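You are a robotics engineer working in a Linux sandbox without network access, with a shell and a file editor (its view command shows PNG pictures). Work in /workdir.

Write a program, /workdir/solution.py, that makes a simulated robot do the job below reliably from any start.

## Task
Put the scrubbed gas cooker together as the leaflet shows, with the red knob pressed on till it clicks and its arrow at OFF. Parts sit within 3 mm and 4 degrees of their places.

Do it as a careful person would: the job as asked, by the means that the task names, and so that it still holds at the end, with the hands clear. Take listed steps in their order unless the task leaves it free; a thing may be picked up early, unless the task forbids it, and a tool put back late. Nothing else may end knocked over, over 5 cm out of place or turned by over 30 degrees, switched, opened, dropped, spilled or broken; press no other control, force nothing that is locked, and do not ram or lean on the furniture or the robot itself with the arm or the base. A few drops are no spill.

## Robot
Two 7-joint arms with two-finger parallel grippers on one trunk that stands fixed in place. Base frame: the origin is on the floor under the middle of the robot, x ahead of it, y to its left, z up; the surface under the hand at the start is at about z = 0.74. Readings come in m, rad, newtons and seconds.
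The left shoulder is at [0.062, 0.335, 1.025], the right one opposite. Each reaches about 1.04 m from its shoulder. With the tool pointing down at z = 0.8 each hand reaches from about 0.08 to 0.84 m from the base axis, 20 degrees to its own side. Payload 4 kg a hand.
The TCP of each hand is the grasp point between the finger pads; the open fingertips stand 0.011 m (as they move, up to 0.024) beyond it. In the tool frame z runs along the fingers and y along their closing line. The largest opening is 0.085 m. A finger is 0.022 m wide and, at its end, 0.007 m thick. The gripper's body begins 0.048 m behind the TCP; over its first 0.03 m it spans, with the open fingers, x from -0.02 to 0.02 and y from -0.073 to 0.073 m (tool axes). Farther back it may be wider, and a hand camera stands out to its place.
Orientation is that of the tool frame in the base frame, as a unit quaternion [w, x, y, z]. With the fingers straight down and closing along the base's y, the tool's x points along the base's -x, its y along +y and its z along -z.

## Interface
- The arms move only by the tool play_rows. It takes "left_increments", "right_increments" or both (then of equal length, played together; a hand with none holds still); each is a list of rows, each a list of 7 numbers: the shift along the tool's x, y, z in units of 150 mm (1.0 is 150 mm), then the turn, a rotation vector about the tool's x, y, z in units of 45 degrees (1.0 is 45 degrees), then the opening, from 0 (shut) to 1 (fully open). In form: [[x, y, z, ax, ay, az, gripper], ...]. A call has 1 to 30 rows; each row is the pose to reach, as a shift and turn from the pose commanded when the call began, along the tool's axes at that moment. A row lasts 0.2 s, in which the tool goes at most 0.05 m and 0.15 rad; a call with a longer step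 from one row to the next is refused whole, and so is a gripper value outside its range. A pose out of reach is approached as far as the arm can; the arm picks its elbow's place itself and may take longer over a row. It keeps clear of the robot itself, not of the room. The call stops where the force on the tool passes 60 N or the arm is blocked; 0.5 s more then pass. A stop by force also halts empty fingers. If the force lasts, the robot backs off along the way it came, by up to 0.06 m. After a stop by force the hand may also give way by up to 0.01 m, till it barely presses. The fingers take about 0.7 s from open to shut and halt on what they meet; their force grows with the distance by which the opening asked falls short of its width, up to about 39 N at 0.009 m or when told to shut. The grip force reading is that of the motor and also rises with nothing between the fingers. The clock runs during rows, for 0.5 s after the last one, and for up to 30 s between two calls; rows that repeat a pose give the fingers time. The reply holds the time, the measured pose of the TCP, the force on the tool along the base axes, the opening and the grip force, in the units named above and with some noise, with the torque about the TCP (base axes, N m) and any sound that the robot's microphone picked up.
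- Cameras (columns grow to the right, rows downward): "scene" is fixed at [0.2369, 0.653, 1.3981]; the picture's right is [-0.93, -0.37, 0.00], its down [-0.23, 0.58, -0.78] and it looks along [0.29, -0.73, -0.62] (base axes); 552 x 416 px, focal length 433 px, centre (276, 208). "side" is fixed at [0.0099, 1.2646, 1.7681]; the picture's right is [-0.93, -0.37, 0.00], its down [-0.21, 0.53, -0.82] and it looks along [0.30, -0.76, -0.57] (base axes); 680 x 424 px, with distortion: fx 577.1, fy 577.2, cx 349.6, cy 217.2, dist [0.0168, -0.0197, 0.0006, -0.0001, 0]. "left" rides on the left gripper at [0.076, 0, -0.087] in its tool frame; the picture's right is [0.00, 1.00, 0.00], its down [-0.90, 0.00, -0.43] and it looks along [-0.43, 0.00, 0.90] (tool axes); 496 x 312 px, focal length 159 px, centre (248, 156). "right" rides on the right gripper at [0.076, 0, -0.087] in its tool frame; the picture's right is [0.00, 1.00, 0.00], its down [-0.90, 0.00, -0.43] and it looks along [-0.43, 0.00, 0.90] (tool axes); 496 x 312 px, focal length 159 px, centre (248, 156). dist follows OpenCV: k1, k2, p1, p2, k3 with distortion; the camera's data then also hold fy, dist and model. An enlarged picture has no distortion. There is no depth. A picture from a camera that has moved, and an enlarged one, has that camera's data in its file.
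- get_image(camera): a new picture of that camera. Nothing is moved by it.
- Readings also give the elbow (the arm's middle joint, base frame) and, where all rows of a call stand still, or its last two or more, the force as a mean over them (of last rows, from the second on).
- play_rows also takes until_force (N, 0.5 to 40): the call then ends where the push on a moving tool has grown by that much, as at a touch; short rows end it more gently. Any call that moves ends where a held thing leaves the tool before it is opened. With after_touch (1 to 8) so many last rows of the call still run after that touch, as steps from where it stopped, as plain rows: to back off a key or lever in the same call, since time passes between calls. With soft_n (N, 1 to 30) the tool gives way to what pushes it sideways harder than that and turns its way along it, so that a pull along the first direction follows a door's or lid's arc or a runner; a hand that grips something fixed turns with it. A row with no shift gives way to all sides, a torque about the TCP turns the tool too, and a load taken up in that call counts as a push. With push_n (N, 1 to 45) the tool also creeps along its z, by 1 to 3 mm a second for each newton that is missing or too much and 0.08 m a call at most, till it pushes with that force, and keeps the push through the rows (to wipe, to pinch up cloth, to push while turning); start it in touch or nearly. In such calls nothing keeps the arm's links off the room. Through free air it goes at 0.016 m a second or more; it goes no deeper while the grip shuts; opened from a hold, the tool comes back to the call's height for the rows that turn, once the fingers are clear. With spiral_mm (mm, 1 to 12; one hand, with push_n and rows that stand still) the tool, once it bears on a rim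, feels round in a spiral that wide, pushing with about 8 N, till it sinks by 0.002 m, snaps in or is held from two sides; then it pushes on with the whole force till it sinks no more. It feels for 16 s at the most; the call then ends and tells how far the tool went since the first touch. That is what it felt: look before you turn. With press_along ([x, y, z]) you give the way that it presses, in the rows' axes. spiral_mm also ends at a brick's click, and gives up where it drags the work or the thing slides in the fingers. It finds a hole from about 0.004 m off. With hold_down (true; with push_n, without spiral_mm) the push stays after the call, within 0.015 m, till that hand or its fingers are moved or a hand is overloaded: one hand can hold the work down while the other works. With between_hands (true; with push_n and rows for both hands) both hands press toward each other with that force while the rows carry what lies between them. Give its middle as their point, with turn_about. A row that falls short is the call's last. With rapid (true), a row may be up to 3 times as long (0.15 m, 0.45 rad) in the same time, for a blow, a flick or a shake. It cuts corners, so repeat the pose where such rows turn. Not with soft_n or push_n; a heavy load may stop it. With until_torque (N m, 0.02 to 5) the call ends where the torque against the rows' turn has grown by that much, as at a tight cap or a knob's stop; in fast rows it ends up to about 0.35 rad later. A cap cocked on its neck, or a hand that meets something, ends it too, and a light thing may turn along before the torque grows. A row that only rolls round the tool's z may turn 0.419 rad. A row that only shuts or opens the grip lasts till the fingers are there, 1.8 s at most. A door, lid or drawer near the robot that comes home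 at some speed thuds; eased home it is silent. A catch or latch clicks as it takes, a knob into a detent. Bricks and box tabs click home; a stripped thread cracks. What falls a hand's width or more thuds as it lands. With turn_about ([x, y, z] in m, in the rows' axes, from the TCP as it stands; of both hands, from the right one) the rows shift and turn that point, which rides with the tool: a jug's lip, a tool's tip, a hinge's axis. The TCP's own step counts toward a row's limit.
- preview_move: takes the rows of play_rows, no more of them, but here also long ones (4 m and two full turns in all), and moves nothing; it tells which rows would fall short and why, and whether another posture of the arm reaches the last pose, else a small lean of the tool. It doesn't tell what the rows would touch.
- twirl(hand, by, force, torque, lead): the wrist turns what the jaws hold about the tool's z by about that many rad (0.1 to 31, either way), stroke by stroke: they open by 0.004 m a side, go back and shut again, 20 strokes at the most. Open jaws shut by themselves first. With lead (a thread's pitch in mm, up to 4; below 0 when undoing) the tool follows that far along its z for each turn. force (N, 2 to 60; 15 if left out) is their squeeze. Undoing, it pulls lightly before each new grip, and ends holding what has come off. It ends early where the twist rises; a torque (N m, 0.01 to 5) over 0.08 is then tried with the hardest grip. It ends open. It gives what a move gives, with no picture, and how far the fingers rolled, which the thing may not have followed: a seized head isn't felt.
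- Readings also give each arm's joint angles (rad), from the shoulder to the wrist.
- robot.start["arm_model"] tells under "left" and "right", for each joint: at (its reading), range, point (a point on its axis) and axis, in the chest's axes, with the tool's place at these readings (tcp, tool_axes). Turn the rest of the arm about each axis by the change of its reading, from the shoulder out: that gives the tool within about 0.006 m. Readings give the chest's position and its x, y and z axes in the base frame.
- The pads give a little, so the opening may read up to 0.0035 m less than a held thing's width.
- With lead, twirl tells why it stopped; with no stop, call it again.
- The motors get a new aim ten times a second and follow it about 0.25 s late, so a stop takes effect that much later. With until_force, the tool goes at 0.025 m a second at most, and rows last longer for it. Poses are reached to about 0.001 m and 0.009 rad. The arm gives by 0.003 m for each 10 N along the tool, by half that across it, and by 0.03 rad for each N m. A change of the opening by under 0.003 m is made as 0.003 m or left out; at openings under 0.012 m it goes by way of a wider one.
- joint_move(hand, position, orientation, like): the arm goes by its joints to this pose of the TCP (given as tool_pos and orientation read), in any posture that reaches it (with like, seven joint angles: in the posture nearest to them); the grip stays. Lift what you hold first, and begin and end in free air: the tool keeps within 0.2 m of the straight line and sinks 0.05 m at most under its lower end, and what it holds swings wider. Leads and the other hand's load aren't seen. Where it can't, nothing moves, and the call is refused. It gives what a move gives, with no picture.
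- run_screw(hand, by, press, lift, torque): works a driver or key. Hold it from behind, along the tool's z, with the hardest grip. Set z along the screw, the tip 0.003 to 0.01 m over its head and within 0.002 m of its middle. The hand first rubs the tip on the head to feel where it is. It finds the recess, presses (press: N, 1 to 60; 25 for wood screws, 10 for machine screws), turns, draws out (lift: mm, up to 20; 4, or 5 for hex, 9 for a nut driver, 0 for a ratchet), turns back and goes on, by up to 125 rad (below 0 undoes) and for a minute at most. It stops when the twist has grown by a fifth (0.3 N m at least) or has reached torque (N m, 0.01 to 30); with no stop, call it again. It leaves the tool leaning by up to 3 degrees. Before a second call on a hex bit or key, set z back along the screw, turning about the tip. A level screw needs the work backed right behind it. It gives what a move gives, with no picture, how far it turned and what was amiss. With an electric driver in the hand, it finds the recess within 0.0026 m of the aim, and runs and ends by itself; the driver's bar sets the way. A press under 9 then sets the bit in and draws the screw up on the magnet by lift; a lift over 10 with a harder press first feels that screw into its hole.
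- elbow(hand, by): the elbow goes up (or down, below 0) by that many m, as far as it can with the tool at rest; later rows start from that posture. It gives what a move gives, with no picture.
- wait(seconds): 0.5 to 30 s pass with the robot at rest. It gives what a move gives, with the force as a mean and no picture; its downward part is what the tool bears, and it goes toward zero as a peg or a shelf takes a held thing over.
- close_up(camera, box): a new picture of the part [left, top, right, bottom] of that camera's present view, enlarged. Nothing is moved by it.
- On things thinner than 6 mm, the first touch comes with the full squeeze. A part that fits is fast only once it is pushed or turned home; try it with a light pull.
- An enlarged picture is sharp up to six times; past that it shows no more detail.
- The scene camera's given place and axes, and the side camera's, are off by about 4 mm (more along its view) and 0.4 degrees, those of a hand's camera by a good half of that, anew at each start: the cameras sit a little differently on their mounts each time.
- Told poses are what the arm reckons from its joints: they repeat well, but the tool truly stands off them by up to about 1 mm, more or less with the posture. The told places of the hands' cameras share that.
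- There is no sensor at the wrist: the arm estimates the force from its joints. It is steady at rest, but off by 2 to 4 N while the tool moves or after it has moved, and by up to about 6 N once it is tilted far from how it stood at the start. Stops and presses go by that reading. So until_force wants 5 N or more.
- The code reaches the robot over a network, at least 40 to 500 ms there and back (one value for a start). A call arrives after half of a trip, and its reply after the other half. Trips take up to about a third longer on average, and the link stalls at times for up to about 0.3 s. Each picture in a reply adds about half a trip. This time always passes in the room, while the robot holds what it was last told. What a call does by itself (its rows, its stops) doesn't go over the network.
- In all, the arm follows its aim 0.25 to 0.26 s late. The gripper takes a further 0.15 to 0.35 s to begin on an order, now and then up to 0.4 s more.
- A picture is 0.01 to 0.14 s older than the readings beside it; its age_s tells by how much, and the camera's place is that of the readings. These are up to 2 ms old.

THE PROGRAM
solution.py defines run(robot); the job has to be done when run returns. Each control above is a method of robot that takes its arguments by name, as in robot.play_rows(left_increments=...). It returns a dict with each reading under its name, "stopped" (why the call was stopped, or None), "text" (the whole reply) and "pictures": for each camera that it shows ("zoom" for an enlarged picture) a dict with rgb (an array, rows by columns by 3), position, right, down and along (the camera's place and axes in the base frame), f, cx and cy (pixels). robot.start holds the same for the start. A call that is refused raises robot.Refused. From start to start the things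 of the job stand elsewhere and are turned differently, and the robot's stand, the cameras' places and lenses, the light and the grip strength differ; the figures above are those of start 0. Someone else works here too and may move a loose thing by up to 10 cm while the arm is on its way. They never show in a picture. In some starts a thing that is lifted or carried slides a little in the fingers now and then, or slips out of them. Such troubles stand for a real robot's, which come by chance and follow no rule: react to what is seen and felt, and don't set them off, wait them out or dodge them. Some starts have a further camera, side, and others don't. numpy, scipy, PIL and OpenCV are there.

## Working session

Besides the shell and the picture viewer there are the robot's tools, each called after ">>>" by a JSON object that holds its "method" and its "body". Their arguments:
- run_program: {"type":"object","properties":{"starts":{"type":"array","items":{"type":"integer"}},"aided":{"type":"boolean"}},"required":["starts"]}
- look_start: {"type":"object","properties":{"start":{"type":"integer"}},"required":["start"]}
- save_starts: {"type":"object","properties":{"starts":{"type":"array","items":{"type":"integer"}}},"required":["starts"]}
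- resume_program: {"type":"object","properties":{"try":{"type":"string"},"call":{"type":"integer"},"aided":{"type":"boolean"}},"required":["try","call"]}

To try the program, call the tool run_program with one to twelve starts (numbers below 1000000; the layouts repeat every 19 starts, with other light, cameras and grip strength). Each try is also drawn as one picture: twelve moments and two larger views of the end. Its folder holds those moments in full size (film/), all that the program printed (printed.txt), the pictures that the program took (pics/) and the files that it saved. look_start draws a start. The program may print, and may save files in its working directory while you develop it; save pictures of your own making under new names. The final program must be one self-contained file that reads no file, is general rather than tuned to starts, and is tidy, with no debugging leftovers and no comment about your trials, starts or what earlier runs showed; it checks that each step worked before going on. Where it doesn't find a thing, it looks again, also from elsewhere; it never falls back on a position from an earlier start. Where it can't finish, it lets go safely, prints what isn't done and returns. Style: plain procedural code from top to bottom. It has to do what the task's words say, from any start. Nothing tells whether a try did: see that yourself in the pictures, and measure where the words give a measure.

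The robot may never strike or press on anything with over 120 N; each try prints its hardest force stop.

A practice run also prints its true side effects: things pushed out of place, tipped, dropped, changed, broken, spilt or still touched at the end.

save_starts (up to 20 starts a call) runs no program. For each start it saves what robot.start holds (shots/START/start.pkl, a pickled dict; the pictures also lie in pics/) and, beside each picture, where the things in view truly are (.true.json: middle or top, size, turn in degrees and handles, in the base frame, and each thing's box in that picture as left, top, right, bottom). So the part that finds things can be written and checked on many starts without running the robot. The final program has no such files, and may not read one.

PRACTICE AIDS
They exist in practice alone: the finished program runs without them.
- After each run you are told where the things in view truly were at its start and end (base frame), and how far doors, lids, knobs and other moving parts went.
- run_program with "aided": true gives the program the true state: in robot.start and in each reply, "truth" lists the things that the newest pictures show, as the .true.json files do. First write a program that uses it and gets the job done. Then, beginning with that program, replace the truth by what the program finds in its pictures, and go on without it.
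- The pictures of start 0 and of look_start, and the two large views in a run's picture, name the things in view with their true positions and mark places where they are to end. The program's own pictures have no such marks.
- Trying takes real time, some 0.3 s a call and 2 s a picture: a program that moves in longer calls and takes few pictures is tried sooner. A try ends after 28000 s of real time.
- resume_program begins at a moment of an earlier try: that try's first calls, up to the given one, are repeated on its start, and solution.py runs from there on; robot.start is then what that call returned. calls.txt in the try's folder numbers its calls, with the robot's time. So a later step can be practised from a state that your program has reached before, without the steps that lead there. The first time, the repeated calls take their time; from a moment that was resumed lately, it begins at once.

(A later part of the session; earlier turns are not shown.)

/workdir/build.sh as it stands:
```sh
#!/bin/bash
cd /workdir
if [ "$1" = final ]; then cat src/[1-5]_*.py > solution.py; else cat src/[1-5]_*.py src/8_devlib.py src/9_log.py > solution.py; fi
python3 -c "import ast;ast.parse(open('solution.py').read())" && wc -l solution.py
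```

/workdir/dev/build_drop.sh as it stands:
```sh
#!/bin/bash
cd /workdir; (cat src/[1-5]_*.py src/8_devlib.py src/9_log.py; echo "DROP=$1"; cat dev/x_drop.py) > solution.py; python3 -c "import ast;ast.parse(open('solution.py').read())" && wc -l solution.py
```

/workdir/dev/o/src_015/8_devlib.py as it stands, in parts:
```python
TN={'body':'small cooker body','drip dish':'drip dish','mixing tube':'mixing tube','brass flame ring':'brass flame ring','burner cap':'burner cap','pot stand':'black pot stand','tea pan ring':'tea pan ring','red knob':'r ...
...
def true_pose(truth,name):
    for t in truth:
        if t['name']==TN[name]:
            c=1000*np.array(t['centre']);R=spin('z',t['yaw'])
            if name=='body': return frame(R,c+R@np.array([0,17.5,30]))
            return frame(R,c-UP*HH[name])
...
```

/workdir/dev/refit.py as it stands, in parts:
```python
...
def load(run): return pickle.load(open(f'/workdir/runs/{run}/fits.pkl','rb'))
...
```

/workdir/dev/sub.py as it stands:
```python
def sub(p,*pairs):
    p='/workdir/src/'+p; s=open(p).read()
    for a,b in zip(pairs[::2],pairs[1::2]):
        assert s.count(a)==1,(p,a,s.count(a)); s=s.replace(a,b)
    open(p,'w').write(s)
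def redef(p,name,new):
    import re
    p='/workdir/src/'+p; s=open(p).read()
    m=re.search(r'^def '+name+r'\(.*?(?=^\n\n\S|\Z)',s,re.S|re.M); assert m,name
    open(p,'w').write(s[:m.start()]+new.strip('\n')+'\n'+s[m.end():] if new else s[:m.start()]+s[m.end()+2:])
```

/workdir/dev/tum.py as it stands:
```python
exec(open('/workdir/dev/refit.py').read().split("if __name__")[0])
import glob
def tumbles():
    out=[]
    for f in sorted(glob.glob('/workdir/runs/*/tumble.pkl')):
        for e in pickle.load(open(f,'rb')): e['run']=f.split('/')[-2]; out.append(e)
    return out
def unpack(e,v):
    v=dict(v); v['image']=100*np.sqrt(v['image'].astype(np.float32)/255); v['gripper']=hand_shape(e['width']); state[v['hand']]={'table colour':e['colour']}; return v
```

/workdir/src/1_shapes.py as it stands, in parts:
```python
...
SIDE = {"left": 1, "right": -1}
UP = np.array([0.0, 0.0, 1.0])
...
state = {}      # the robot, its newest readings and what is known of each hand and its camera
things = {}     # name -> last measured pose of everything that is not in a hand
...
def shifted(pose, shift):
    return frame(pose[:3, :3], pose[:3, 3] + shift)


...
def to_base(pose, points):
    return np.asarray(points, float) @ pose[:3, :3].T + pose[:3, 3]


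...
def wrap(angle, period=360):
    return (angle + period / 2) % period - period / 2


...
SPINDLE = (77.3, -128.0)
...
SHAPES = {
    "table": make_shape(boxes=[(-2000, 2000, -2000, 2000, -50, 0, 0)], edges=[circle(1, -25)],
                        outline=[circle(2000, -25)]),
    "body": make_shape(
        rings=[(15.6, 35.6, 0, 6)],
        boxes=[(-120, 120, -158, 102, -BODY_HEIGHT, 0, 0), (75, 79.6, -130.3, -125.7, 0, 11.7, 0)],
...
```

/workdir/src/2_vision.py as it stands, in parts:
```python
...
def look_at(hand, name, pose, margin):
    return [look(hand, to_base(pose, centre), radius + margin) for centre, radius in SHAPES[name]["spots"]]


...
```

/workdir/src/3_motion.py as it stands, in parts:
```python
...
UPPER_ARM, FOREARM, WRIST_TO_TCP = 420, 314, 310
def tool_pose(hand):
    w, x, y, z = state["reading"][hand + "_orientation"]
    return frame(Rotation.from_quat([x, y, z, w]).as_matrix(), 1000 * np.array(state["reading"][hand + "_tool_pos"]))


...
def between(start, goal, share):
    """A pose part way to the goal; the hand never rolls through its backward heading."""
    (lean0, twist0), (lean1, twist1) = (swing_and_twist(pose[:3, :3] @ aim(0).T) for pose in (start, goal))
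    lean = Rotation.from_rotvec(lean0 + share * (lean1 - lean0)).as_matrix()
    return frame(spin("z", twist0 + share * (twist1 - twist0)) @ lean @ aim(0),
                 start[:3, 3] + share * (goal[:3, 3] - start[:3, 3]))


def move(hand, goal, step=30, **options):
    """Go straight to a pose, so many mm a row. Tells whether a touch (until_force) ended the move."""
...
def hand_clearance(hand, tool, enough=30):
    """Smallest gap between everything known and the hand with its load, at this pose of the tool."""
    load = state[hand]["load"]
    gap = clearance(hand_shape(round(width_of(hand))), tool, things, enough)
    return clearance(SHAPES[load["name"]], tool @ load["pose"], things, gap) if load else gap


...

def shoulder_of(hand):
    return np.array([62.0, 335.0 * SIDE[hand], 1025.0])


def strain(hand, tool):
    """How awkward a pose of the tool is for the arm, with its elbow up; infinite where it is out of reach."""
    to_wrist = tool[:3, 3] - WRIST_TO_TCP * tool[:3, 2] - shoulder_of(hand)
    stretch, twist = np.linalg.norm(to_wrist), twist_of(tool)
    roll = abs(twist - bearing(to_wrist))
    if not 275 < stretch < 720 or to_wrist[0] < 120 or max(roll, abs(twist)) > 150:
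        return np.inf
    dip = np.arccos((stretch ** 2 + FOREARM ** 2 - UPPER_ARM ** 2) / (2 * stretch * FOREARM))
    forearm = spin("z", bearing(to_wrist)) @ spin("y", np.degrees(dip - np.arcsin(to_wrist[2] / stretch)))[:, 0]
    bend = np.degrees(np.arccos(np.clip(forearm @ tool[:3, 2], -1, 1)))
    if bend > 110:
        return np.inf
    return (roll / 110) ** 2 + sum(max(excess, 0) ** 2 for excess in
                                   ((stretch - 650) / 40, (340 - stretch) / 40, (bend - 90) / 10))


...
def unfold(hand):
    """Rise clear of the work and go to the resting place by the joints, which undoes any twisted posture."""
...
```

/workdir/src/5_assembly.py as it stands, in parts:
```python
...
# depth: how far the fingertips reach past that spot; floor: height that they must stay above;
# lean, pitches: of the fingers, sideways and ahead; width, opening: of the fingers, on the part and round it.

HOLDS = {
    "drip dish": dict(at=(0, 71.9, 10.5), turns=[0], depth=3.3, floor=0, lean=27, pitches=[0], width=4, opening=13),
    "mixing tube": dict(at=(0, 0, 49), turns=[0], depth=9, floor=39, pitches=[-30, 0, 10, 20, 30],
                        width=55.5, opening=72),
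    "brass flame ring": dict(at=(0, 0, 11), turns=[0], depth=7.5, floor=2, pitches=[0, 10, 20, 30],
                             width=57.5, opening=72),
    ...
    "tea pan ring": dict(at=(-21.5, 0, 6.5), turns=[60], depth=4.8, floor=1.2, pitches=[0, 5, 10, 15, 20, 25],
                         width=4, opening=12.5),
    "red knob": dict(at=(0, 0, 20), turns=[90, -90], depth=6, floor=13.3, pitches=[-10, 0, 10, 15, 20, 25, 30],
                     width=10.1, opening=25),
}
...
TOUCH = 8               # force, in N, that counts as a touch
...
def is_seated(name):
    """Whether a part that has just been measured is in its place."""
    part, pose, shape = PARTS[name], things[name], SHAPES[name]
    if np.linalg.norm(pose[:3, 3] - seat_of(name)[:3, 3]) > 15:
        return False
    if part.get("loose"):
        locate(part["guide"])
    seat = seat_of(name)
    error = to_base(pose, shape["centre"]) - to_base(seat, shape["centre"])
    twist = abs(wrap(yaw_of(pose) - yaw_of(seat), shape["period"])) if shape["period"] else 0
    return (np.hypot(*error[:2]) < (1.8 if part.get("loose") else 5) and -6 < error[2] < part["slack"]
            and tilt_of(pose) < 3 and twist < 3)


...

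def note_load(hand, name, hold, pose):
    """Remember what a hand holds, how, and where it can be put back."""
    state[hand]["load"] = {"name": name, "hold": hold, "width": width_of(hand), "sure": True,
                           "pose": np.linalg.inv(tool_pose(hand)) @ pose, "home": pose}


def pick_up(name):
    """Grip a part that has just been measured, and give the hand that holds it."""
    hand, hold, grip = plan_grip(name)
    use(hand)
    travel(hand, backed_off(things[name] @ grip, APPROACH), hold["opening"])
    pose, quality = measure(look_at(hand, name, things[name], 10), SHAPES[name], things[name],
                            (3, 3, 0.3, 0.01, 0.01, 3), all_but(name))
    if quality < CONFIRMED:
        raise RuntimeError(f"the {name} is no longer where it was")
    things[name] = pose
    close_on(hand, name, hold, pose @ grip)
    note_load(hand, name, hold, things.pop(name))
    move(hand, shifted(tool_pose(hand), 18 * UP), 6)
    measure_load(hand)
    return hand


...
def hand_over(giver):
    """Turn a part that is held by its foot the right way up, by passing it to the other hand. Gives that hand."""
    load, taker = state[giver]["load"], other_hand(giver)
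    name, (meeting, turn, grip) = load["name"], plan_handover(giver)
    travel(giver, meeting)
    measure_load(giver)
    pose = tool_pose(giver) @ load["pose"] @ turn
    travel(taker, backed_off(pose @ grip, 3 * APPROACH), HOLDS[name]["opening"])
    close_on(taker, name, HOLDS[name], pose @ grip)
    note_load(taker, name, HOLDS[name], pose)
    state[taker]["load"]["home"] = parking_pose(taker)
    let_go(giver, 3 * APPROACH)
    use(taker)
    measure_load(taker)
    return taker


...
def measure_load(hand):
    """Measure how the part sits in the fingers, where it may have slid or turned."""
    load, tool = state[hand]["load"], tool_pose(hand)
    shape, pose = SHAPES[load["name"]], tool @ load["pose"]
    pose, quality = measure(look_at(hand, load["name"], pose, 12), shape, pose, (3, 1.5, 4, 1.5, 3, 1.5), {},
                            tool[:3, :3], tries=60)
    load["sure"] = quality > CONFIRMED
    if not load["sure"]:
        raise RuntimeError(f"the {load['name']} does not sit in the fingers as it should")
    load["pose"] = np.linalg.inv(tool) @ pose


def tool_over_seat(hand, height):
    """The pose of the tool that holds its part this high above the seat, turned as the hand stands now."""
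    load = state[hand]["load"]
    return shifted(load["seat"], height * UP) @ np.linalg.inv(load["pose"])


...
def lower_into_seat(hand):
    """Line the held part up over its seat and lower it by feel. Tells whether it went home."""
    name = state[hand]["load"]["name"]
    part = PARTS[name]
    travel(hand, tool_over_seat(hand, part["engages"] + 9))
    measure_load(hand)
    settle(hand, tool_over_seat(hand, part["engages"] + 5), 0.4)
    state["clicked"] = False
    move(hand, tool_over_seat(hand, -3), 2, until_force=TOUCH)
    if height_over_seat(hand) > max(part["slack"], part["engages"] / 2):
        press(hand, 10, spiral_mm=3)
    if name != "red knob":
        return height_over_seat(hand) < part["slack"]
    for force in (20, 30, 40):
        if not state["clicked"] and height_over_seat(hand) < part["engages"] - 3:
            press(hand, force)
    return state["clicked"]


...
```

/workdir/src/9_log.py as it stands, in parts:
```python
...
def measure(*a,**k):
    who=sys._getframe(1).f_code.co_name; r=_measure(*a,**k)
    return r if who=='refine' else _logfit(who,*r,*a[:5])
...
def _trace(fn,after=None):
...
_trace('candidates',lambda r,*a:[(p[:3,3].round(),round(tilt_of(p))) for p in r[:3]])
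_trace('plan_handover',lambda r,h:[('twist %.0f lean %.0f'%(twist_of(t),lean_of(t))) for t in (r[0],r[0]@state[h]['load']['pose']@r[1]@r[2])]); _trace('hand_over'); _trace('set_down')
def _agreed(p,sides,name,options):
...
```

```bash
cd /workdir && grep -E "SHORT|!!|plan_grip" runs/020_start10/log.txt | cut -c1-330 | sed -n 3,10p; echo; sed -n "/plan_grip \['red knob/,\$p" runs/020_start0/log.txt | cut -c1-200; echo; sed -n "/plan_grip \['pot stand/,/plan_grip \['red knob/p" runs/020_start14/log.txt | cut -c1-200
```

```text
 180.8 #81 plan_grip ['brass flame ring'] ('right', 'direct', 'twist 73 lean 0 pitch 0', 'clutter 0.02')
 184.7 !! #83 pick_up the brass flame ring is no longer where it was
 213.2    #102 SHORT ['right hand out of reach, approached as far as the arm can: row 4 (row 4: joint 4 at its end (1 is at the shoulder); short by 0.008 m and 0.087 rad)'] [([0.108, 0.433, -0.567, 2.527, 1.246, 0.518, -2.527], [0.233, -0.317, 1.4082], [0.31, -0.267, 0.8134])]
 217.6 !! #102 locate the right arm fell short of its goal
 253.8    #122 SHORT ['right hand out of reach, approached as far as the arm can: row 5 (row 5: joint 4 at its end (1 is at the shoulder); short by 0.011 m and 0.105 rad)'] [([-0.384, 0.988, -1.501, 2.531, 1.374, 1.299, -2.721], [0.3779, -0.471, 1.2619], [0.3118, -0.272, 0.8155])]
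 260.7 !! #122 locate the right arm fell short of its goal
 300.8    #142 SHORT ['right hand out of reach, approached as far as the arm can: row 4 (row 4: joint 4 at its end (1 is at the shoulder); short by 0.004 m and 0.052 rad)'] [([-0.353, 0.922, -1.424, 2.531, 1.375, 1.213, -2.759], [0.3669, -0.4551, 1.2839], [0.3094, -0.2703, 0.8134])]
 307.8 !! #142 locate the right arm fell short of its goal

 487.9 #243 plan_grip ['red knob'] ('right', 'direct', 'twist 81 lean 0 pitch 0', 'clutter 0.00')
 496.4   fit#64 pick_up right red knob q=0.92 [499.8 148.5 756.5] moved [-1.1  3.2 -0.1] 0.6 tilt 0.0 err [-0.2  1.5 -0.5] yaw -0.2 ttilt 0
 498.2 #248 settle ['right'] [ 0.1  0.1 -0.7]
 502.2   close: off [0.4 0.  0.1] [-0.1, 1.4, 0.4] -> [0.5 0.  0.5] [-0.1, 1.6, 1.3]
 503.8   fit#65 measure_load right red knob q=0.91 [499.3 147.5 773.8] moved [-0.5 -0.6 -1. ] 0.8 tilt 0.6 err [ 0.3  0.5 -1.2] yaw -0.7 ttilt 1
 503.8 #252 pick_up ['red knob'] width 10.1 force 38.8
 503.8 #252 staging_pose ['right'] [ 0.   0.  21.7]
 511.9   fit#66 measure_load right red knob q=0.90 [ 474.6 -197.5  847.8] moved [0.2 0.8 2.3] 1.6 tilt 1.7 err [1.6 1.5 0.8] yaw -1.0 ttilt 0
 511.9   fit#67 measure_guide right body q=1.00 [ 597.  -108.5  780.9] moved [1.4 2.9 0.2] 0.0 tilt 0.0 err [-0.4  2.3 -0.9] yaw 0.6 ttilt 0
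 514.1   fit#68 measure_load right red knob q=0.94 [ 474.9 -195.8  842.6] moved [-1.1 -0.1 -2.2] 1.7 tilt 1.6 err [ 0.9  1.2 -1.4] yaw -1.7 ttilt 2
 516.6 #261 settle ['right'] [-0.   0.1  0. ]
 516.6    #262 play_rows {'until_force': 8} STOP: stopped in row 10 (right hand): the force on the tool changed by as much as was asked; the commanded [] [[-0.8, 0.1, 1.8]]
 519.6    #263 play_rows {'push_n': 20} STOP:  ['heard: snap'] [[-6.5, -1.6, 19.6]]
 522.3 #263 lower_into_seat ['right'] (True, 'height 0.4', 'off', array([-0.5, -0.2]))
 526.4 #265 put_in_place ['right'] 
 532.4   fit#69 inspect right red knob q=0.90 [ 476.2 -196.   826.6] moved [0. 0. 0.] 0.0 tilt 0.0 err [1.2 1.  1.6] yaw -0.8 ttilt 0
 532.4   fit#70 inspect right red knob q=0.97 [ 476.2 -196.   826.6] moved [0. 0. 0.] 0.0 tilt 0.0 err [1.2 1.  1.6] yaw -0.8 ttilt 0
 532.4 #270 locate ['red knob'] 
 532.4 #270 is_seated ['red knob'] (np.True_, array([ 0.5, -0.1,  2.7]), 'tilt 0.0')
 535.7 #271 clear_hands [] 
 539.9 real 953 s cpu 147

 295.1 #164 plan_grip ['pot stand'] ('left', 'direct', 'twist -36 lean 10 pitch 10', 'clutter 0.00')
 304.4   fit#48 pick_up left pot stand q=0.91 [692.4 280.3 777.6] moved [-0.6 -0.4  0.1] 0.0 tilt 0.0 err [ 1.4 -0.7 -0.4] yaw -0.2 ttilt 0
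 308.0 #169 settle ['left'] [ 0.1  0.3 -0.6]
 312.1   close: off [ 0.1  0.7 -0.2] [-0.6, 0.6, 2.1] -> [-0.1  0.4  0.3] [-0.4, 1.8, 2.0]
 313.4   fit#49 measure_load left pot stand q=0.90 [693.  279.5 794.6] moved [-0.5  0.1 -0.1] 0.4 tilt 0.1 err [ 1.  -0.5 -0.4] yaw -0.4 ttilt 0
 313.4 #173 pick_up ['pot stand'] width 53.9 force 40.3
 313.4 #173 staging_pose ['left'] [ 0.  0. 24.]
 321.5   fit#50 measure_load left pot stand q=0.85 [676.9 -16.5 868.5] moved [ 0.2 -0.   0.3] 0.3 tilt 0.3 err [ 1.9 -1.5 -0.5] yaw 0.2 ttilt 0
 321.5   fit#51 measure_guide left brass flame ring q=0.95 [678.3 -18.5 842.2] moved [ 1.4 -2.   0.5] 0.0 tilt 0.0 err [ 1.3 -0.5  0.2] yaw -0.0 ttilt 0
 326.1   fit#52 measure_load left pot stand q=0.85 [677.8 -18.5 868.8] moved [ 0.1  0.5 -0. ] 0.5 tilt 0.5 err [ 0.8 -0.5 -0.2] yaw -0.2 ttilt 0
 332.4 #184 settle ['left'] [-1.2 -0.3 -0.6]
 335.2 #185 lower_into_seat ['left'] (np.True_, 'height 0.9', 'off', array([0.9, 0.2]))
 339.3 #187 put_in_place ['left'] 
 344.0   fit#53 inspect left pot stand q=0.94 [679.7 -18.7 846. ] moved [0. 0. 0.] 0.0 tilt 0.0 err [ 1.7 -0.7 -0. ] yaw 0.4 ttilt 0
 344.0   fit#54 inspect left pot stand q=0.94 [679.7 -18.7 846. ] moved [0. 0. 0.] 0.0 tilt 0.0 err [ 1.7 -0.7 -0. ] yaw 0.4 ttilt 0
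 344.0 #192 locate ['pot stand'] 
 347.5   fit#55 inspect left brass flame ring q=0.95 [678.6 -18.6 842.8] moved [0. 0. 0.] 0.0 tilt 0.0 err [ 1.6 -0.6  0.8] yaw -0.0 ttilt 0
 347.5   fit#56 inspect left brass flame ring q=0.93 [678.6 -18.6 842.8] moved [0. 0. 0.] 0.0 tilt 0.0 err [ 1.6 -0.6  0.8] yaw -0.0 ttilt 0
 347.5 #196 locate ['brass flame ring'] 
 347.5 #196 is_seated ['pot stand'] (np.True_, array([ 1.1, -0.1,  0.7]), 'tilt 0.0')
 354.3   fit#57 inspect left tea pan ring q=0.96 [575.4 400.1 748.8] moved [0. 0. 0.] 0.0 tilt 0.0 err [ 2.4 -0.9 -0.1] yaw -0.3 ttilt 0
 354.3   fit#58 inspect left tea pan ring q=0.97 [575.4 400.1 748.8] moved [0. 0. 0.] 0.0 tilt 0.0 err [ 2.4 -0.9 -0.1] yaw -0.3 ttilt 0
 354.3 #201 locate ['tea pan ring'] 
 354.3 #201 is_seated ['tea pan ring'] (False, array([-104.4,  418.8, -125.4]), 'tilt 0.0')
 354.3 #201 plan_grip ['tea pan ring'] ('left', 'direct', 'twist -21 lean 10 pitch 10', 'clutter 0.00')
 356.2   fit#59 pick_up left tea pan ring q=0.97 [575.  399.8 748.7] moved [-0.4 -0.3 -0.1] 0.1 tilt 0.0 err [ 2.  -1.2 -0.2] yaw -0.2 ttilt 0
 359.3 #206 settle ['left'] [ 0.1 -0.3  0.6]
 362.9   close: off [ 0.3  0.5 -0.3] [0.3, 0.9, 1.9] -> [ 0.2  0.5 -0.3] [-0.6, 0.6, 1.3]
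 364.3   fit#60 measure_load left tea pan ring q=1.00 [574.4 399.5 766.8] moved [-0.3  0.1  0. ] 0.2 tilt 0.2 err [ 1.4 -0.5 -0.2] yaw -0.2 ttilt 0
 364.3 #210 pick_up ['tea pan ring'] width 4.1 force 37.7
 364.3 #210 staging_pose ['left'] [ 0.  0. 20.]
 372.9   fit#61 measure_load left tea pan ring q=0.95 [680.  -19.5 894.3] moved [ 0.3  0.  -0. ] 0.2 tilt 0.2 err [ 1.  -1.5 -0.6] yaw 0.6 ttilt 0
 372.9   fit#62 measure_guide left pot stand q=0.87 [679.4 -19.1 846. ] moved [-0.3 -0.4  0.8] 0.0 tilt 0.0 err [ 1.4 -1.1  0. ] yaw 0.4 ttilt 0
 375.0   fit#63 measure_load left tea pan ring q=0.93 [679.7 -19.2 893.4] moved [-0.3 -0.1  0.1] 0.1 tilt 0.2 err [ 1.7 -1.2  0.4] yaw 0.0 ttilt 0
 378.3 #221 settle ['left'] [-0.5 -0.1 -0.7]
 380.6 #222 lower_into_seat ['left'] (np.True_, 'height 0.5', 'off', array([0.7, 0. ]))
 385.1 #224 put_in_place ['left'] 
 390.0   fit#64 inspect left tea pan ring q=0.92 [680.8 -18.4 875. ] moved [0. 0. 0.] 0.0 tilt 0.0 err [ 1.8 -0.4  0. ] yaw -0.5 ttilt 0
 390.0   fit#65 inspect left tea pan ring q=0.90 [680.8 -18.4 875. ] moved [0. 0. 0.] 0.0 tilt 0.0 err [ 1.8 -0.4  0. ] yaw -0.5 ttilt 0
 390.0 #229 locate ['tea pan ring'] 
 393.9   fit#66 inspect left pot stand q=0.94 [679.8 -18.6 845.8] moved [0. 0. 0.] 0.0 tilt 0.0 err [ 1.8 -0.6 -0.2] yaw 0.4 ttilt 0
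 393.9   fit#67 inspect left pot stand q=0.93 [679.8 -18.6 845.8] moved [0. 0. 0.] 0.0 tilt 0.0 err [ 1.8 -0.6 -0.2] yaw 0.4 ttilt 0
 393.9 #233 locate ['pot stand'] 
 393.9 #233 is_seated ['tea pan ring'] (np.True_, array([1. , 0.2, 0.8]), 'tilt 0.0')
 399.1   fit#68 inspect left red knob q=0.94 [563.2 268.9 757.2] moved [0. 0. 0.] 0.0 tilt 0.0 err [ 2.2 -0.1  0.2] yaw 0.0 ttilt 0
 399.1   fit#69 inspect left red knob q=0.92 [563.2 268.9 757.2] moved [0. 0. 0.] 0.0 tilt 0.0 err [ 2.2 -0.1  0.2] yaw 0.0 ttilt 0
 399.1 #237 locate ['red knob'] 
 399.1 #237 is_seated ['red knob'] (False, array([ 15.1, 364.6, -67.1]), 'tilt 0.0')
 399.1 #237 plan_grip ['red knob'] ('left', 'direct', 'twist 79 lean 0 pitch 0', 'clutter 0.00')
```

```bash
cd /workdir && cat > dev/stat.py <<'E'
exec(open('/workdir/dev/tum.py').read())
import re
for d in sorted(sum((glob.glob('/workdir/runs/'+a+'*') for a in sys.argv[1:]),[])):
    try: F=pickle.load(open(d+'/fits.pkl','rb'))
    except Exception: continue
    T={e['name']:e['truth'] for e in F if e['truth']}
    if 'red knob' not in T or 'body' not in T: continue
    B=true_pose([T['body']],'body'); msg=d.split('/')[-1].ljust(14)
    for n in TN:
        if n=='body' or n not in T: continue
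        c=1000*np.array(T[n]['centre'])-to_base(B,(*SPINDLE,0) if n=='red knob' else (0,0,0))
        per=SHAPES[n]['period']; 
        msg+=' %s %.1f'%(n.split()[-1][:4],np.hypot(*c[:2]))+('/%+.0f'%wrap(T[n]['yaw']-T['body']['yaw'],per) if per else '')
    offs=re.findall(r"'off', array\(\[([^]]*)\]",open(d+'/log.txt').read())
    print(msg,'| off',' '.join('%.1f'%np.hypot(*eval(o)) for o in offs))
E
python3 dev/stat.py 015 020
```

```text
015_start10    dish 0.5 tube 1.2 ring 1.2 cap 1.2 stan 0.5/+0 ring 1.5/+0 knob 0.7/+0 | off 0.6 0.8 0.3 0.2 0.3 0.1 0.3
015_start11    dish 1.6 tube 1.6 ring 0.8 cap 1.6 stan 0.8/+0 ring 0.8/+0 knob 1.6/+0 | off 0.4 0.4 0.3 0.2 1.6 0.8 0.8 1.7 3.2 0.1
015_start12    dish 2.9 tube 0.8 ring 0.8 cap 1.0 stan 0.8/+0 ring 0.8/+0 knob 1.8/+0 | off 0.5 0.7 0.8 0.6 0.4 0.3 0.3
015_start13    dish 0.9 tube 0.5 ring 1.5 cap 1.5 stan 1.5/+0 ring 1.9/+0 knob 1.4/-1 | off 0.6 0.6 0.5 0.6 1.0 0.8 0.3
015_start16    dish 0.8 tube 1.5 ring 1.5 cap 0.6 stan 0.6/+0 ring 0.6/+0 knob 0.9/+0 | off 0.9 0.6 1.6 0.3 0.9 0.0 0.3
015_start4     dish 0.8 tube 0.8 ring 0.6 cap 0.8 stan 0.8/-1 ring 1.6/+0 knob 1.7/-1 | off 0.1 0.2 0.5 0.5 1.3 0.8 0.6
015_start5     dish 0.6 tube 0.9 ring 0.6 cap 0.9 stan 1.4/+0 ring 2.0/+0 knob 1.2/+0 | off 0.7 1.2 1.0 0.4 1.4 0.5 0.1
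015_start6     dish 1.5 tube 0.6 ring 2.1 cap 2.1 stan 0.6/+0 ring 2.1/+0 knob 0.7/-1 | off 0.4 0.2 1.4 0.4 0.6 0.8 0.8
015_start7     dish 1.5 tube 1.5 ring 0.5 cap 0.5 stan 1.2/+0 ring 1.2/+0 knob 0.8/+0 | off 1.0 0.9 1.0 0.6 0.9 0.3 0.3
015_start8     dish 0.8 tube 0.8 ring 0.8 cap 0.8 stan 0.8/+1 ring 0.8/+1 knob 1.1/+1 | off 1.0 0.3 1.1 0.7 1.2 0.6 0.6
015_start9     dish 1.4 tube 0.6 ring 0.6 cap 0.9 stan 1.4/+0 ring 2.0/+0 knob 0.9/+0 | off 0.5 0.1 0.5 0.7 1.1 0.5 0.1
020_start0     dish 2.6 tube 1.5 ring 1.3 cap 0.5 stan 1.3/+0 ring 1.3/+1 knob 0.2/+3 | off 0.4 1.2 0.6 0.5 0.4 0.5 0.5
020_start14    dish 1.5 tube 1.1 ring 1.1 cap 1.1 stan 1.8/-1 ring 2.7/+0 knob 2.0/+0 | off 0.8 0.3 0.9 0.5 0.9 0.7 0.3
020_start15    dish 1.2 tube 0.4 ring 0.4 cap 1.0 stan 0.6/+0 ring 0.6/+0 knob 1.3/+0 | off 0.5 0.7 0.3 0.6 0.6 0.4 0.3
020_start17    dish 2.6 tube 1.7 ring 2.5 cap 1.5 stan 3.5/+0 ring 1.8/+0 knob 1.7/+0 | off 0.2 0.2 0.5 0.2 0.9 0.7 0.9
020_start18    dish 0.2 tube 1.1 ring 2.1 cap 1.3 stan 2.0/+0 ring 2.7/+0 knob 0.8/+1 | off 0.3 0.6 0.6 0.4 1.8 0.4 0.3
020_start3     dish 1.5 tube 0.5 ring 1.3 cap 0.6 stan 1.6/+0 ring 2.0/+0 knob 1.4/+0 | off 0.1 0.6 0.9 1.2 1.3 0.6 0.2
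020_start9     dish 0.6 tube 0.6 ring 0.6 cap 0.6 stan 0.6/+0 ring 0.6/-1 knob 0.9/-1 | off 0.6 0.6 0.8 0.4 0.3 0.5 0.4
```

```bash
cd /workdir && python3 - <<'E'
exec(open('/workdir/dev/sub.py').read())
redef('3_motion.py','travel','''
def cross(hand, goal, opening, margin):
    """Go to a pose by rising as far as it takes to clear everything, crossing over, and sinking.
    The fingers take a new opening on the way over."""
    start, step = tool_pose(hand), 22 if state[hand]["load"] else 40
    for height in np.arange(min(start[2, 3], goal[2, 3]), 1100, 10):
        first, last = (shifted(pose, max(height - pose[2, 3], 0) * UP) for pose in (start, goal))
        length = np.linalg.norm(last[:3, 3] - first[:3, 3])
        way = [between(first, last, share) for share in np.linspace(0, 1, 5 + int(length / 25))]
        if all(np.linalg.norm(shoulder_to_wrist(hand, tool)) > 262
               and hand_clearance(hand, tool, margin + 1) > min(margin, 7 + length / 12) for tool in way):
            break
    if first[2, 3] > start[2, 3] + 3:
        move(hand, first, 15)
    state[hand]["opening"] = opening or state[hand]["opening"]
    move(hand, last, step)
    if last[2, 3] > goal[2, 3]:
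        move(hand, goal, 15)


def travel(hand, goal, opening=None, margin=20):
    """Cross to a pose; if the arm cannot follow that way, unfold it and come from the resting place."""
    try:
        cross(hand, goal, opening, margin)
    except RuntimeError:
        if not state[hand]["twisted"]:
            raise
        unfold(hand)
        cross(hand, goal, opening, margin)
''')
redef('3_motion.py','shoulder_of','''
def shoulder_to_wrist(hand, tool):
    return tool[:3, 3] - WRIST_TO_TCP * tool[:3, 2] - (62, 335 * SIDE[hand], 1025)
''')
sub('3_motion.py','to_wrist = tool[:3, 3] - WRIST_TO_TCP * tool[:3, 2] - shoulder_of(hand)','to_wrist = shoulder_to_wrist(hand, tool)')
sub('5_assembly.py','''    move(hand, tool_over_seat(hand, -3), 2, until_force=TOUCH)
''','''    if not move(hand, tool_over_seat(hand, 4), 2, until_force=TOUCH):
        move(hand, tool_over_seat(hand, -3), 2, until_force=TOUCH)
''',
'''def note_load(hand, name, hold, pose):''','''def note_load(hand, name, hold, grip, home):''',
'''"pose": np.linalg.inv(tool_pose(hand)) @ pose, "home": pose}''','''"pose": np.linalg.inv(grip), "home": home}''',
'''note_load(hand, name, hold, things.pop(name))''','''note_load(hand, name, hold, grip, things.pop(name))''',
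'''note_load(taker, name, HOLDS[name], pose)''','''note_load(taker, name, HOLDS[name], grip, None)''',
'''    pose, quality = measure(look_at(hand, load["name"], pose, 12), shape, pose, (3, 1.5, 4, 1.5, 3, 1.5), {},
''','''    wobble = 0.1 if load["hold"].get("flat") else 1.5
    pose, quality = measure(look_at(hand, load["name"], pose, 12), shape, pose, (3, 1.5, 4, wobble, 3, wobble), {},
''',
'''                         width=4, opening=12.5),''','''                         width=4, opening=12.5, flat=True),''',
'''                     width=10.1, opening=25),''','''                     width=10.1, opening=25, flat=True),''',
'''# lean, pitches: of the fingers, sideways and ahead; width, opening: of the fingers, on the part and round it.
''','''# lean, pitches: of the fingers, sideways and ahead; width, opening: of the fingers, on the part and round it;
# flat: the pads lie on flat faces, which squares the part to them.
''','''(1.8 if part.get("loose") else 5)''','''(1.5 if part.get("loose") else 5)''')
s=open('src/9_log.py').read()
s=s.replace("_trace('hand_over')","_trace('unfold'); _trace('hand_over')")
open('src/9_log.py','w').write(s)
E
grep -n "shoulder_of" src/* dev/*.py; grep -h "measure_load.*tea pan" runs/020_*/log.txt | awk '{print $(NF-2)}' | tr '\n' ' '; echo; grep -h "measure_load.*knob" runs/020_*/log.txt runs/015_*/log.txt| awk '{print $(NF-2)}' | tr '\n' ' '; echo; sed -n "/slipped/,\$p" runs/020_start9/log.txt | grep -v "settle\|close:\|staging" | cut -c1-190 | head -60
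```

```text
0.1 -0.2 0.2 -0.2 0.6 0.0 0.0 0.1 0.1 -0.7 0.2 0.3 0.2 -0.3 0.1 0.3 0.4 -0.1 -0.5 0.5 0.5 0.4 
-0.7 -1.0 -1.7 -0.4 0.0 -0.9 0.1 0.3 -0.3 -0.6 -0.4 -0.9 0.9 0.1 -0.0 0.1 -0.3 -0.3 -0.1 0.3 0.2 -0.8 -0.4 0.2 -0.4 -0.3 0.6 0.2 0.7 0.8 0.9 -0.6 -0.0 -0.4 -0.1 -0.1 -0.1 0.1 0.4 -0.1 0.7 0.6 -0.6 -0.5 -0.3 -0.1 0.0 -0.4 -0.4 0.0 0.6 0.5 -0.3 -0.4 -0.0 -0.8 -0.2 -0.6 0.0 -0.6 0.2 
 300.8 !! #127 put_in_place the burner cap slipped in the fingers
 300.8    #128 SLID burner cap [0.6 2.8 6.2] tilt 180 z [0.744, 0.761] 0.0
 303.0 #128 clear_hands [] 
 309.0   fit#35 inspect right body q=0.96 [673.  -36.1 780.7] moved [0. 0. 0.] 0.0 tilt 0.0 err [ 1.5 -0.4 -1.2] yaw -0.2 ttilt 0
 309.0   fit#36 inspect right body q=0.73 [673.  -36.1 780.7] moved [0. 0. 0.] 0.0 tilt 0.0 err [ 1.5 -0.4 -1.2] yaw -0.2 ttilt 0
 309.0 #135 locate ['body'] 
 324.0 #144 candidates ['burner cap'] [(array([ 565., -315.,  758.]), 180), (array([673., 179., 749.]), 47), (array([721., 182., 749.]), 47)]
 335.4   fit#37 inspect right burner cap q=0.98 [ 563.3 -314.2  754.2] moved [0. 0. 0.] 0.0 tilt 180.0 err [ 2.3 -0.2  2.2] yaw 0.0 ttilt 180
 335.4   fit#38 inspect right burner cap q=0.98 [ 563.3 -314.2  754.2] moved [0. 0. 0.] 0.0 tilt 180.0 err [ 2.3 -0.2  2.2] yaw 0.0 ttilt 180
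 335.4 #148 locate ['burner cap'] 
 335.4 #148 is_seated ['burner cap'] (False, array([-112. , -277.1,  -94.2]), 'tilt 180.0')
 335.4 #148 plan_grip ['burner cap'] ('right', 'FOOT', 'twist 0 lean 0 pitch 180', 'clutter 0.00')
 338.6   fit#39 pick_up right burner cap q=1.00 [ 563.3 -314.4  754.1] moved [-0.  -0.2 -0.1] 0.0 tilt 180.0 err [ 2.3 -0.4  2.1] yaw -0.0 ttilt 180
 346.7   fit#40 measure_load right burner cap q=1.00 [ 562.2 -314.   772. ] moved [-0.8  0.  -0.5] 0.3 tilt 179.7 err [1.2 0.  1. ] yaw -0.0 ttilt 180
 346.7 #156 pick_up ['burner cap'] width 19.6 force 39.5
 346.7 #156 plan_handover ['right'] ['twist 30 lean 90', 'twist 54 lean 80']
 352.7   fit#41 measure_load right burner cap q=1.00 [ 469.4    8.2 1018.9] moved [0.1 0.2 0.7] 0.3 tilt 90.1 err [ 1.4 -0.8  0.9] yaw 0.0 ttilt 90
 377.2   fit#42 measure_load left burner cap q=0.97 [ 470.     5.3 1020.1] moved [ 0.3 -2.3  0.9] 0.3 tilt 90.2 err [ 1.  -2.7  1.1] yaw 0.0 ttilt 90
 377.2 #168 hand_over ['right'] left
 384.7   fit#43 measure_load left burner cap q=1.00 [632.7 -13.2 870.7] moved [ 0.9 -0.6  1.2] 0.0 tilt 0.1 err [-0.3 -1.2 -2.3] yaw -0.0 ttilt 0
 384.7   fit#44 measure_guide left brass flame ring q=0.85 [672.  -37.  841.6] moved [-3.2  0.1  0.6] 0.0 tilt 0.0 err [ 0.  -1.  -0.4] yaw 0.0 ttilt 0
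 389.3   fit#45 measure_load left burner cap q=1.00 [671.5 -37.  867.7] moved [ 0.1  0.1 -0. ] 0.2 tilt 0.5 err [ 0.5 -1.  -2.3] yaw -0.0 ttilt 1
 393.5 #178 lower_into_seat ['left'] (np.True_, 'height 3.5', 'off', array([ 0.4, -0.1]))
 398.2 #180 put_in_place ['left'] 
 403.8   fit#46 inspect left burner cap q=1.00 [672.2 -37.2 851.5] moved [0. 0. 0.] 0.0 tilt 0.0 err [ 0.2 -1.2 -0.5] yaw 0.0 ttilt 0
 403.8   fit#47 inspect left burner cap q=1.00 [672.2 -37.2 851.5] moved [0. 0. 0.] 0.0 tilt 0.0 err [ 0.2 -1.2 -0.5] yaw 0.0 ttilt 0
 403.8 #185 locate ['burner cap'] 
 403.8 #185 is_seated ['burner cap'] (True, array([ 0.2, -0.1,  3.2]), 'tilt 0.0')
 409.4   fit#48 inspect left pot stand q=0.97 [687.1 272.9 777.2] moved [0. 0. 0.] 0.0 tilt 0.0 err [ 0.1 -1.1 -0.8] yaw 0.4 ttilt 0
 409.4   fit#49 inspect left pot stand q=0.92 [687.1 272.9 777.2] moved [0. 0. 0.] 0.0 tilt 0.0 err [ 0.1 -1.1 -0.8] yaw 0.4 ttilt 0
 409.4 #189 locate ['pot stand'] 
 409.4 #189 is_seated ['pot stand'] (False, array([ 15.1, 309.9, -67.2]), 'tilt 0.0')
 409.4 #189 plan_grip ['pot stand'] ('left', 'direct', 'twist -43 lean 10 pitch 10', 'clutter 0.00')
 412.8   fit#50 pick_up left pot stand q=0.97 [686.2 273.1 777.1] moved [-0.9  0.2 -0.1] 0.0 tilt 0.0 err [-0.8 -0.9 -0.9] yaw 0.4 ttilt 0
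 420.6   fit#51 measure_load left pot stand q=0.94 [685.1 271.8 794.3] moved [-0.8 -1.2 -0.8] 0.3 tilt 0.4 err [-0.9 -1.2 -1.7] yaw 0.4 ttilt 0
 420.6 #196 pick_up ['pot stand'] width 53.9 force 39.7
 429.6   fit#52 measure_load left pot stand q=0.88 [672.2 -36.8 868.2] moved [0.1 0.3 0.8] 0.1 tilt 0.3 err [-0.8 -0.8 -0.8] yaw -0.3 ttilt 0
 429.6   fit#53 measure_guide left brass flame ring q=0.98 [672.  -36.6 841.3] moved [-0.1  0.4  0.3] 0.0 tilt 0.0 err [-0.  -0.6 -0.7] yaw 0.0 ttilt 0
 435.1   fit#54 measure_load left pot stand q=0.86 [671.9 -36.5 867.5] moved [ 0.1  0.3 -0.5] 0.1 tilt 0.1 err [-0.1 -0.5 -1.5] yaw 0.1 ttilt 0
 443.1 #205 lower_into_seat ['left'] (np.True_, 'height -0.1', 'off', array([-0. , -0.3]))
 447.4 #207 put_in_place ['left'] 
 452.6   fit#55 inspect left pot stand q=0.93 [672.6 -36.8 845.1] moved [0. 0. 0.] 0.0 tilt 0.0 err [ 0.6 -0.8 -0.9] yaw -0.4 ttilt 0
 452.6   fit#56 inspect left pot stand q=0.95 [672.6 -36.8 845.1] moved [0. 0. 0.] 0.0 tilt 0.0 err [ 0.6 -0.8 -0.9] yaw -0.4 ttilt 0
 452.6 #212 locate ['pot stand'] 
 456.9   fit#57 inspect left brass flame ring q=0.96 [672.6 -36.9 842.2] moved [0. 0. 0.] 0.0 tilt 0.0 err [ 0.6 -0.9  0.2] yaw 0.0 ttilt 0
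 456.9   fit#58 inspect left brass flame ring q=0.95 [672.6 -36.9 842.2] moved [0. 0. 0.] 0.0 tilt 0.0 err [ 0.6 -0.9  0.2] yaw 0.0 ttilt 0
 456.9 #216 locate ['brass flame ring'] 
 456.9 #216 is_seated ['pot stand'] (np.True_, array([-0. ,  0.1,  0.7]), 'tilt 0.0')
 466.0   fit#59 inspect left tea pan ring q=0.95 [583.4 404.6 748.2] moved [0. 0. 0.] 0.0 tilt 0.0 err [ 0.4 -1.4 -0.8] yaw 0.3 ttilt 0
 466.0   fit#60 inspect left tea pan ring q=0.97 [583.4 404.6 748.2] moved [0. 0. 0.] 0.0 tilt 0.0 err [ 0.4 -1.4 -0.8] yaw 0.3 ttilt 0
 466.0 #222 locate ['tea pan ring'] 
 466.0 #222 is_seated ['tea pan ring'] (False, array([ -89.2,  441.4, -125.3]), 'tilt 0.0')
 466.0 #222 plan_grip ['tea pan ring'] ('left', 'direct', 'twist -28 lean 15 pitch 15', 'clutter 0.00')
 468.7   fit#61 pick_up left tea pan ring q=0.98 [583.  404.7 748.1] moved [-0.4  0.1 -0.1] 0.1 tilt 0.0 err [-0.  -1.3 -0.8] yaw 0.4 ttilt 0
 477.1   fit#62 measure_load left tea pan ring q=1.00 [581.9 403.6 766.3] moved [-0.6 -1.1  0.4] 0.4 tilt 0.3 err [-1.1 -1.4 -0.7] yaw -0.5 ttilt 0
 477.1 #230 pick_up ['tea pan ring'] width 3.8 force 36.5
 477.1    #231 SLID tea pan ring [-1.   0.9  2.7] tilt 5 z [0.895, 0.915] 0.0038
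 480.9    #232 SLID tea pan ring [-89.  -37.8 129.3] tilt 9 z [0.742, 0.771] 0.0
 480.9    #232 TRUTH MOVED red flame knob [0.557, 0.277, 0.757] -> [0.548, 0.282, 0.757] yaw -18.0 -16.0 tilt 0
 480.9    DROP [('tea pan ring', [0.5998, 0.2161, 0.9277], {'name': 'tea pan ring', 'centre': [0.595, 0.262, 0.756], 'size': [0.09, 0.09, 0.01], 'yaw': -88.0, 'tilt': 9, 'foot_top_z': [0.742
```

```bash
cd /workdir && ./build.sh
```

```text
1503 solution.py
```

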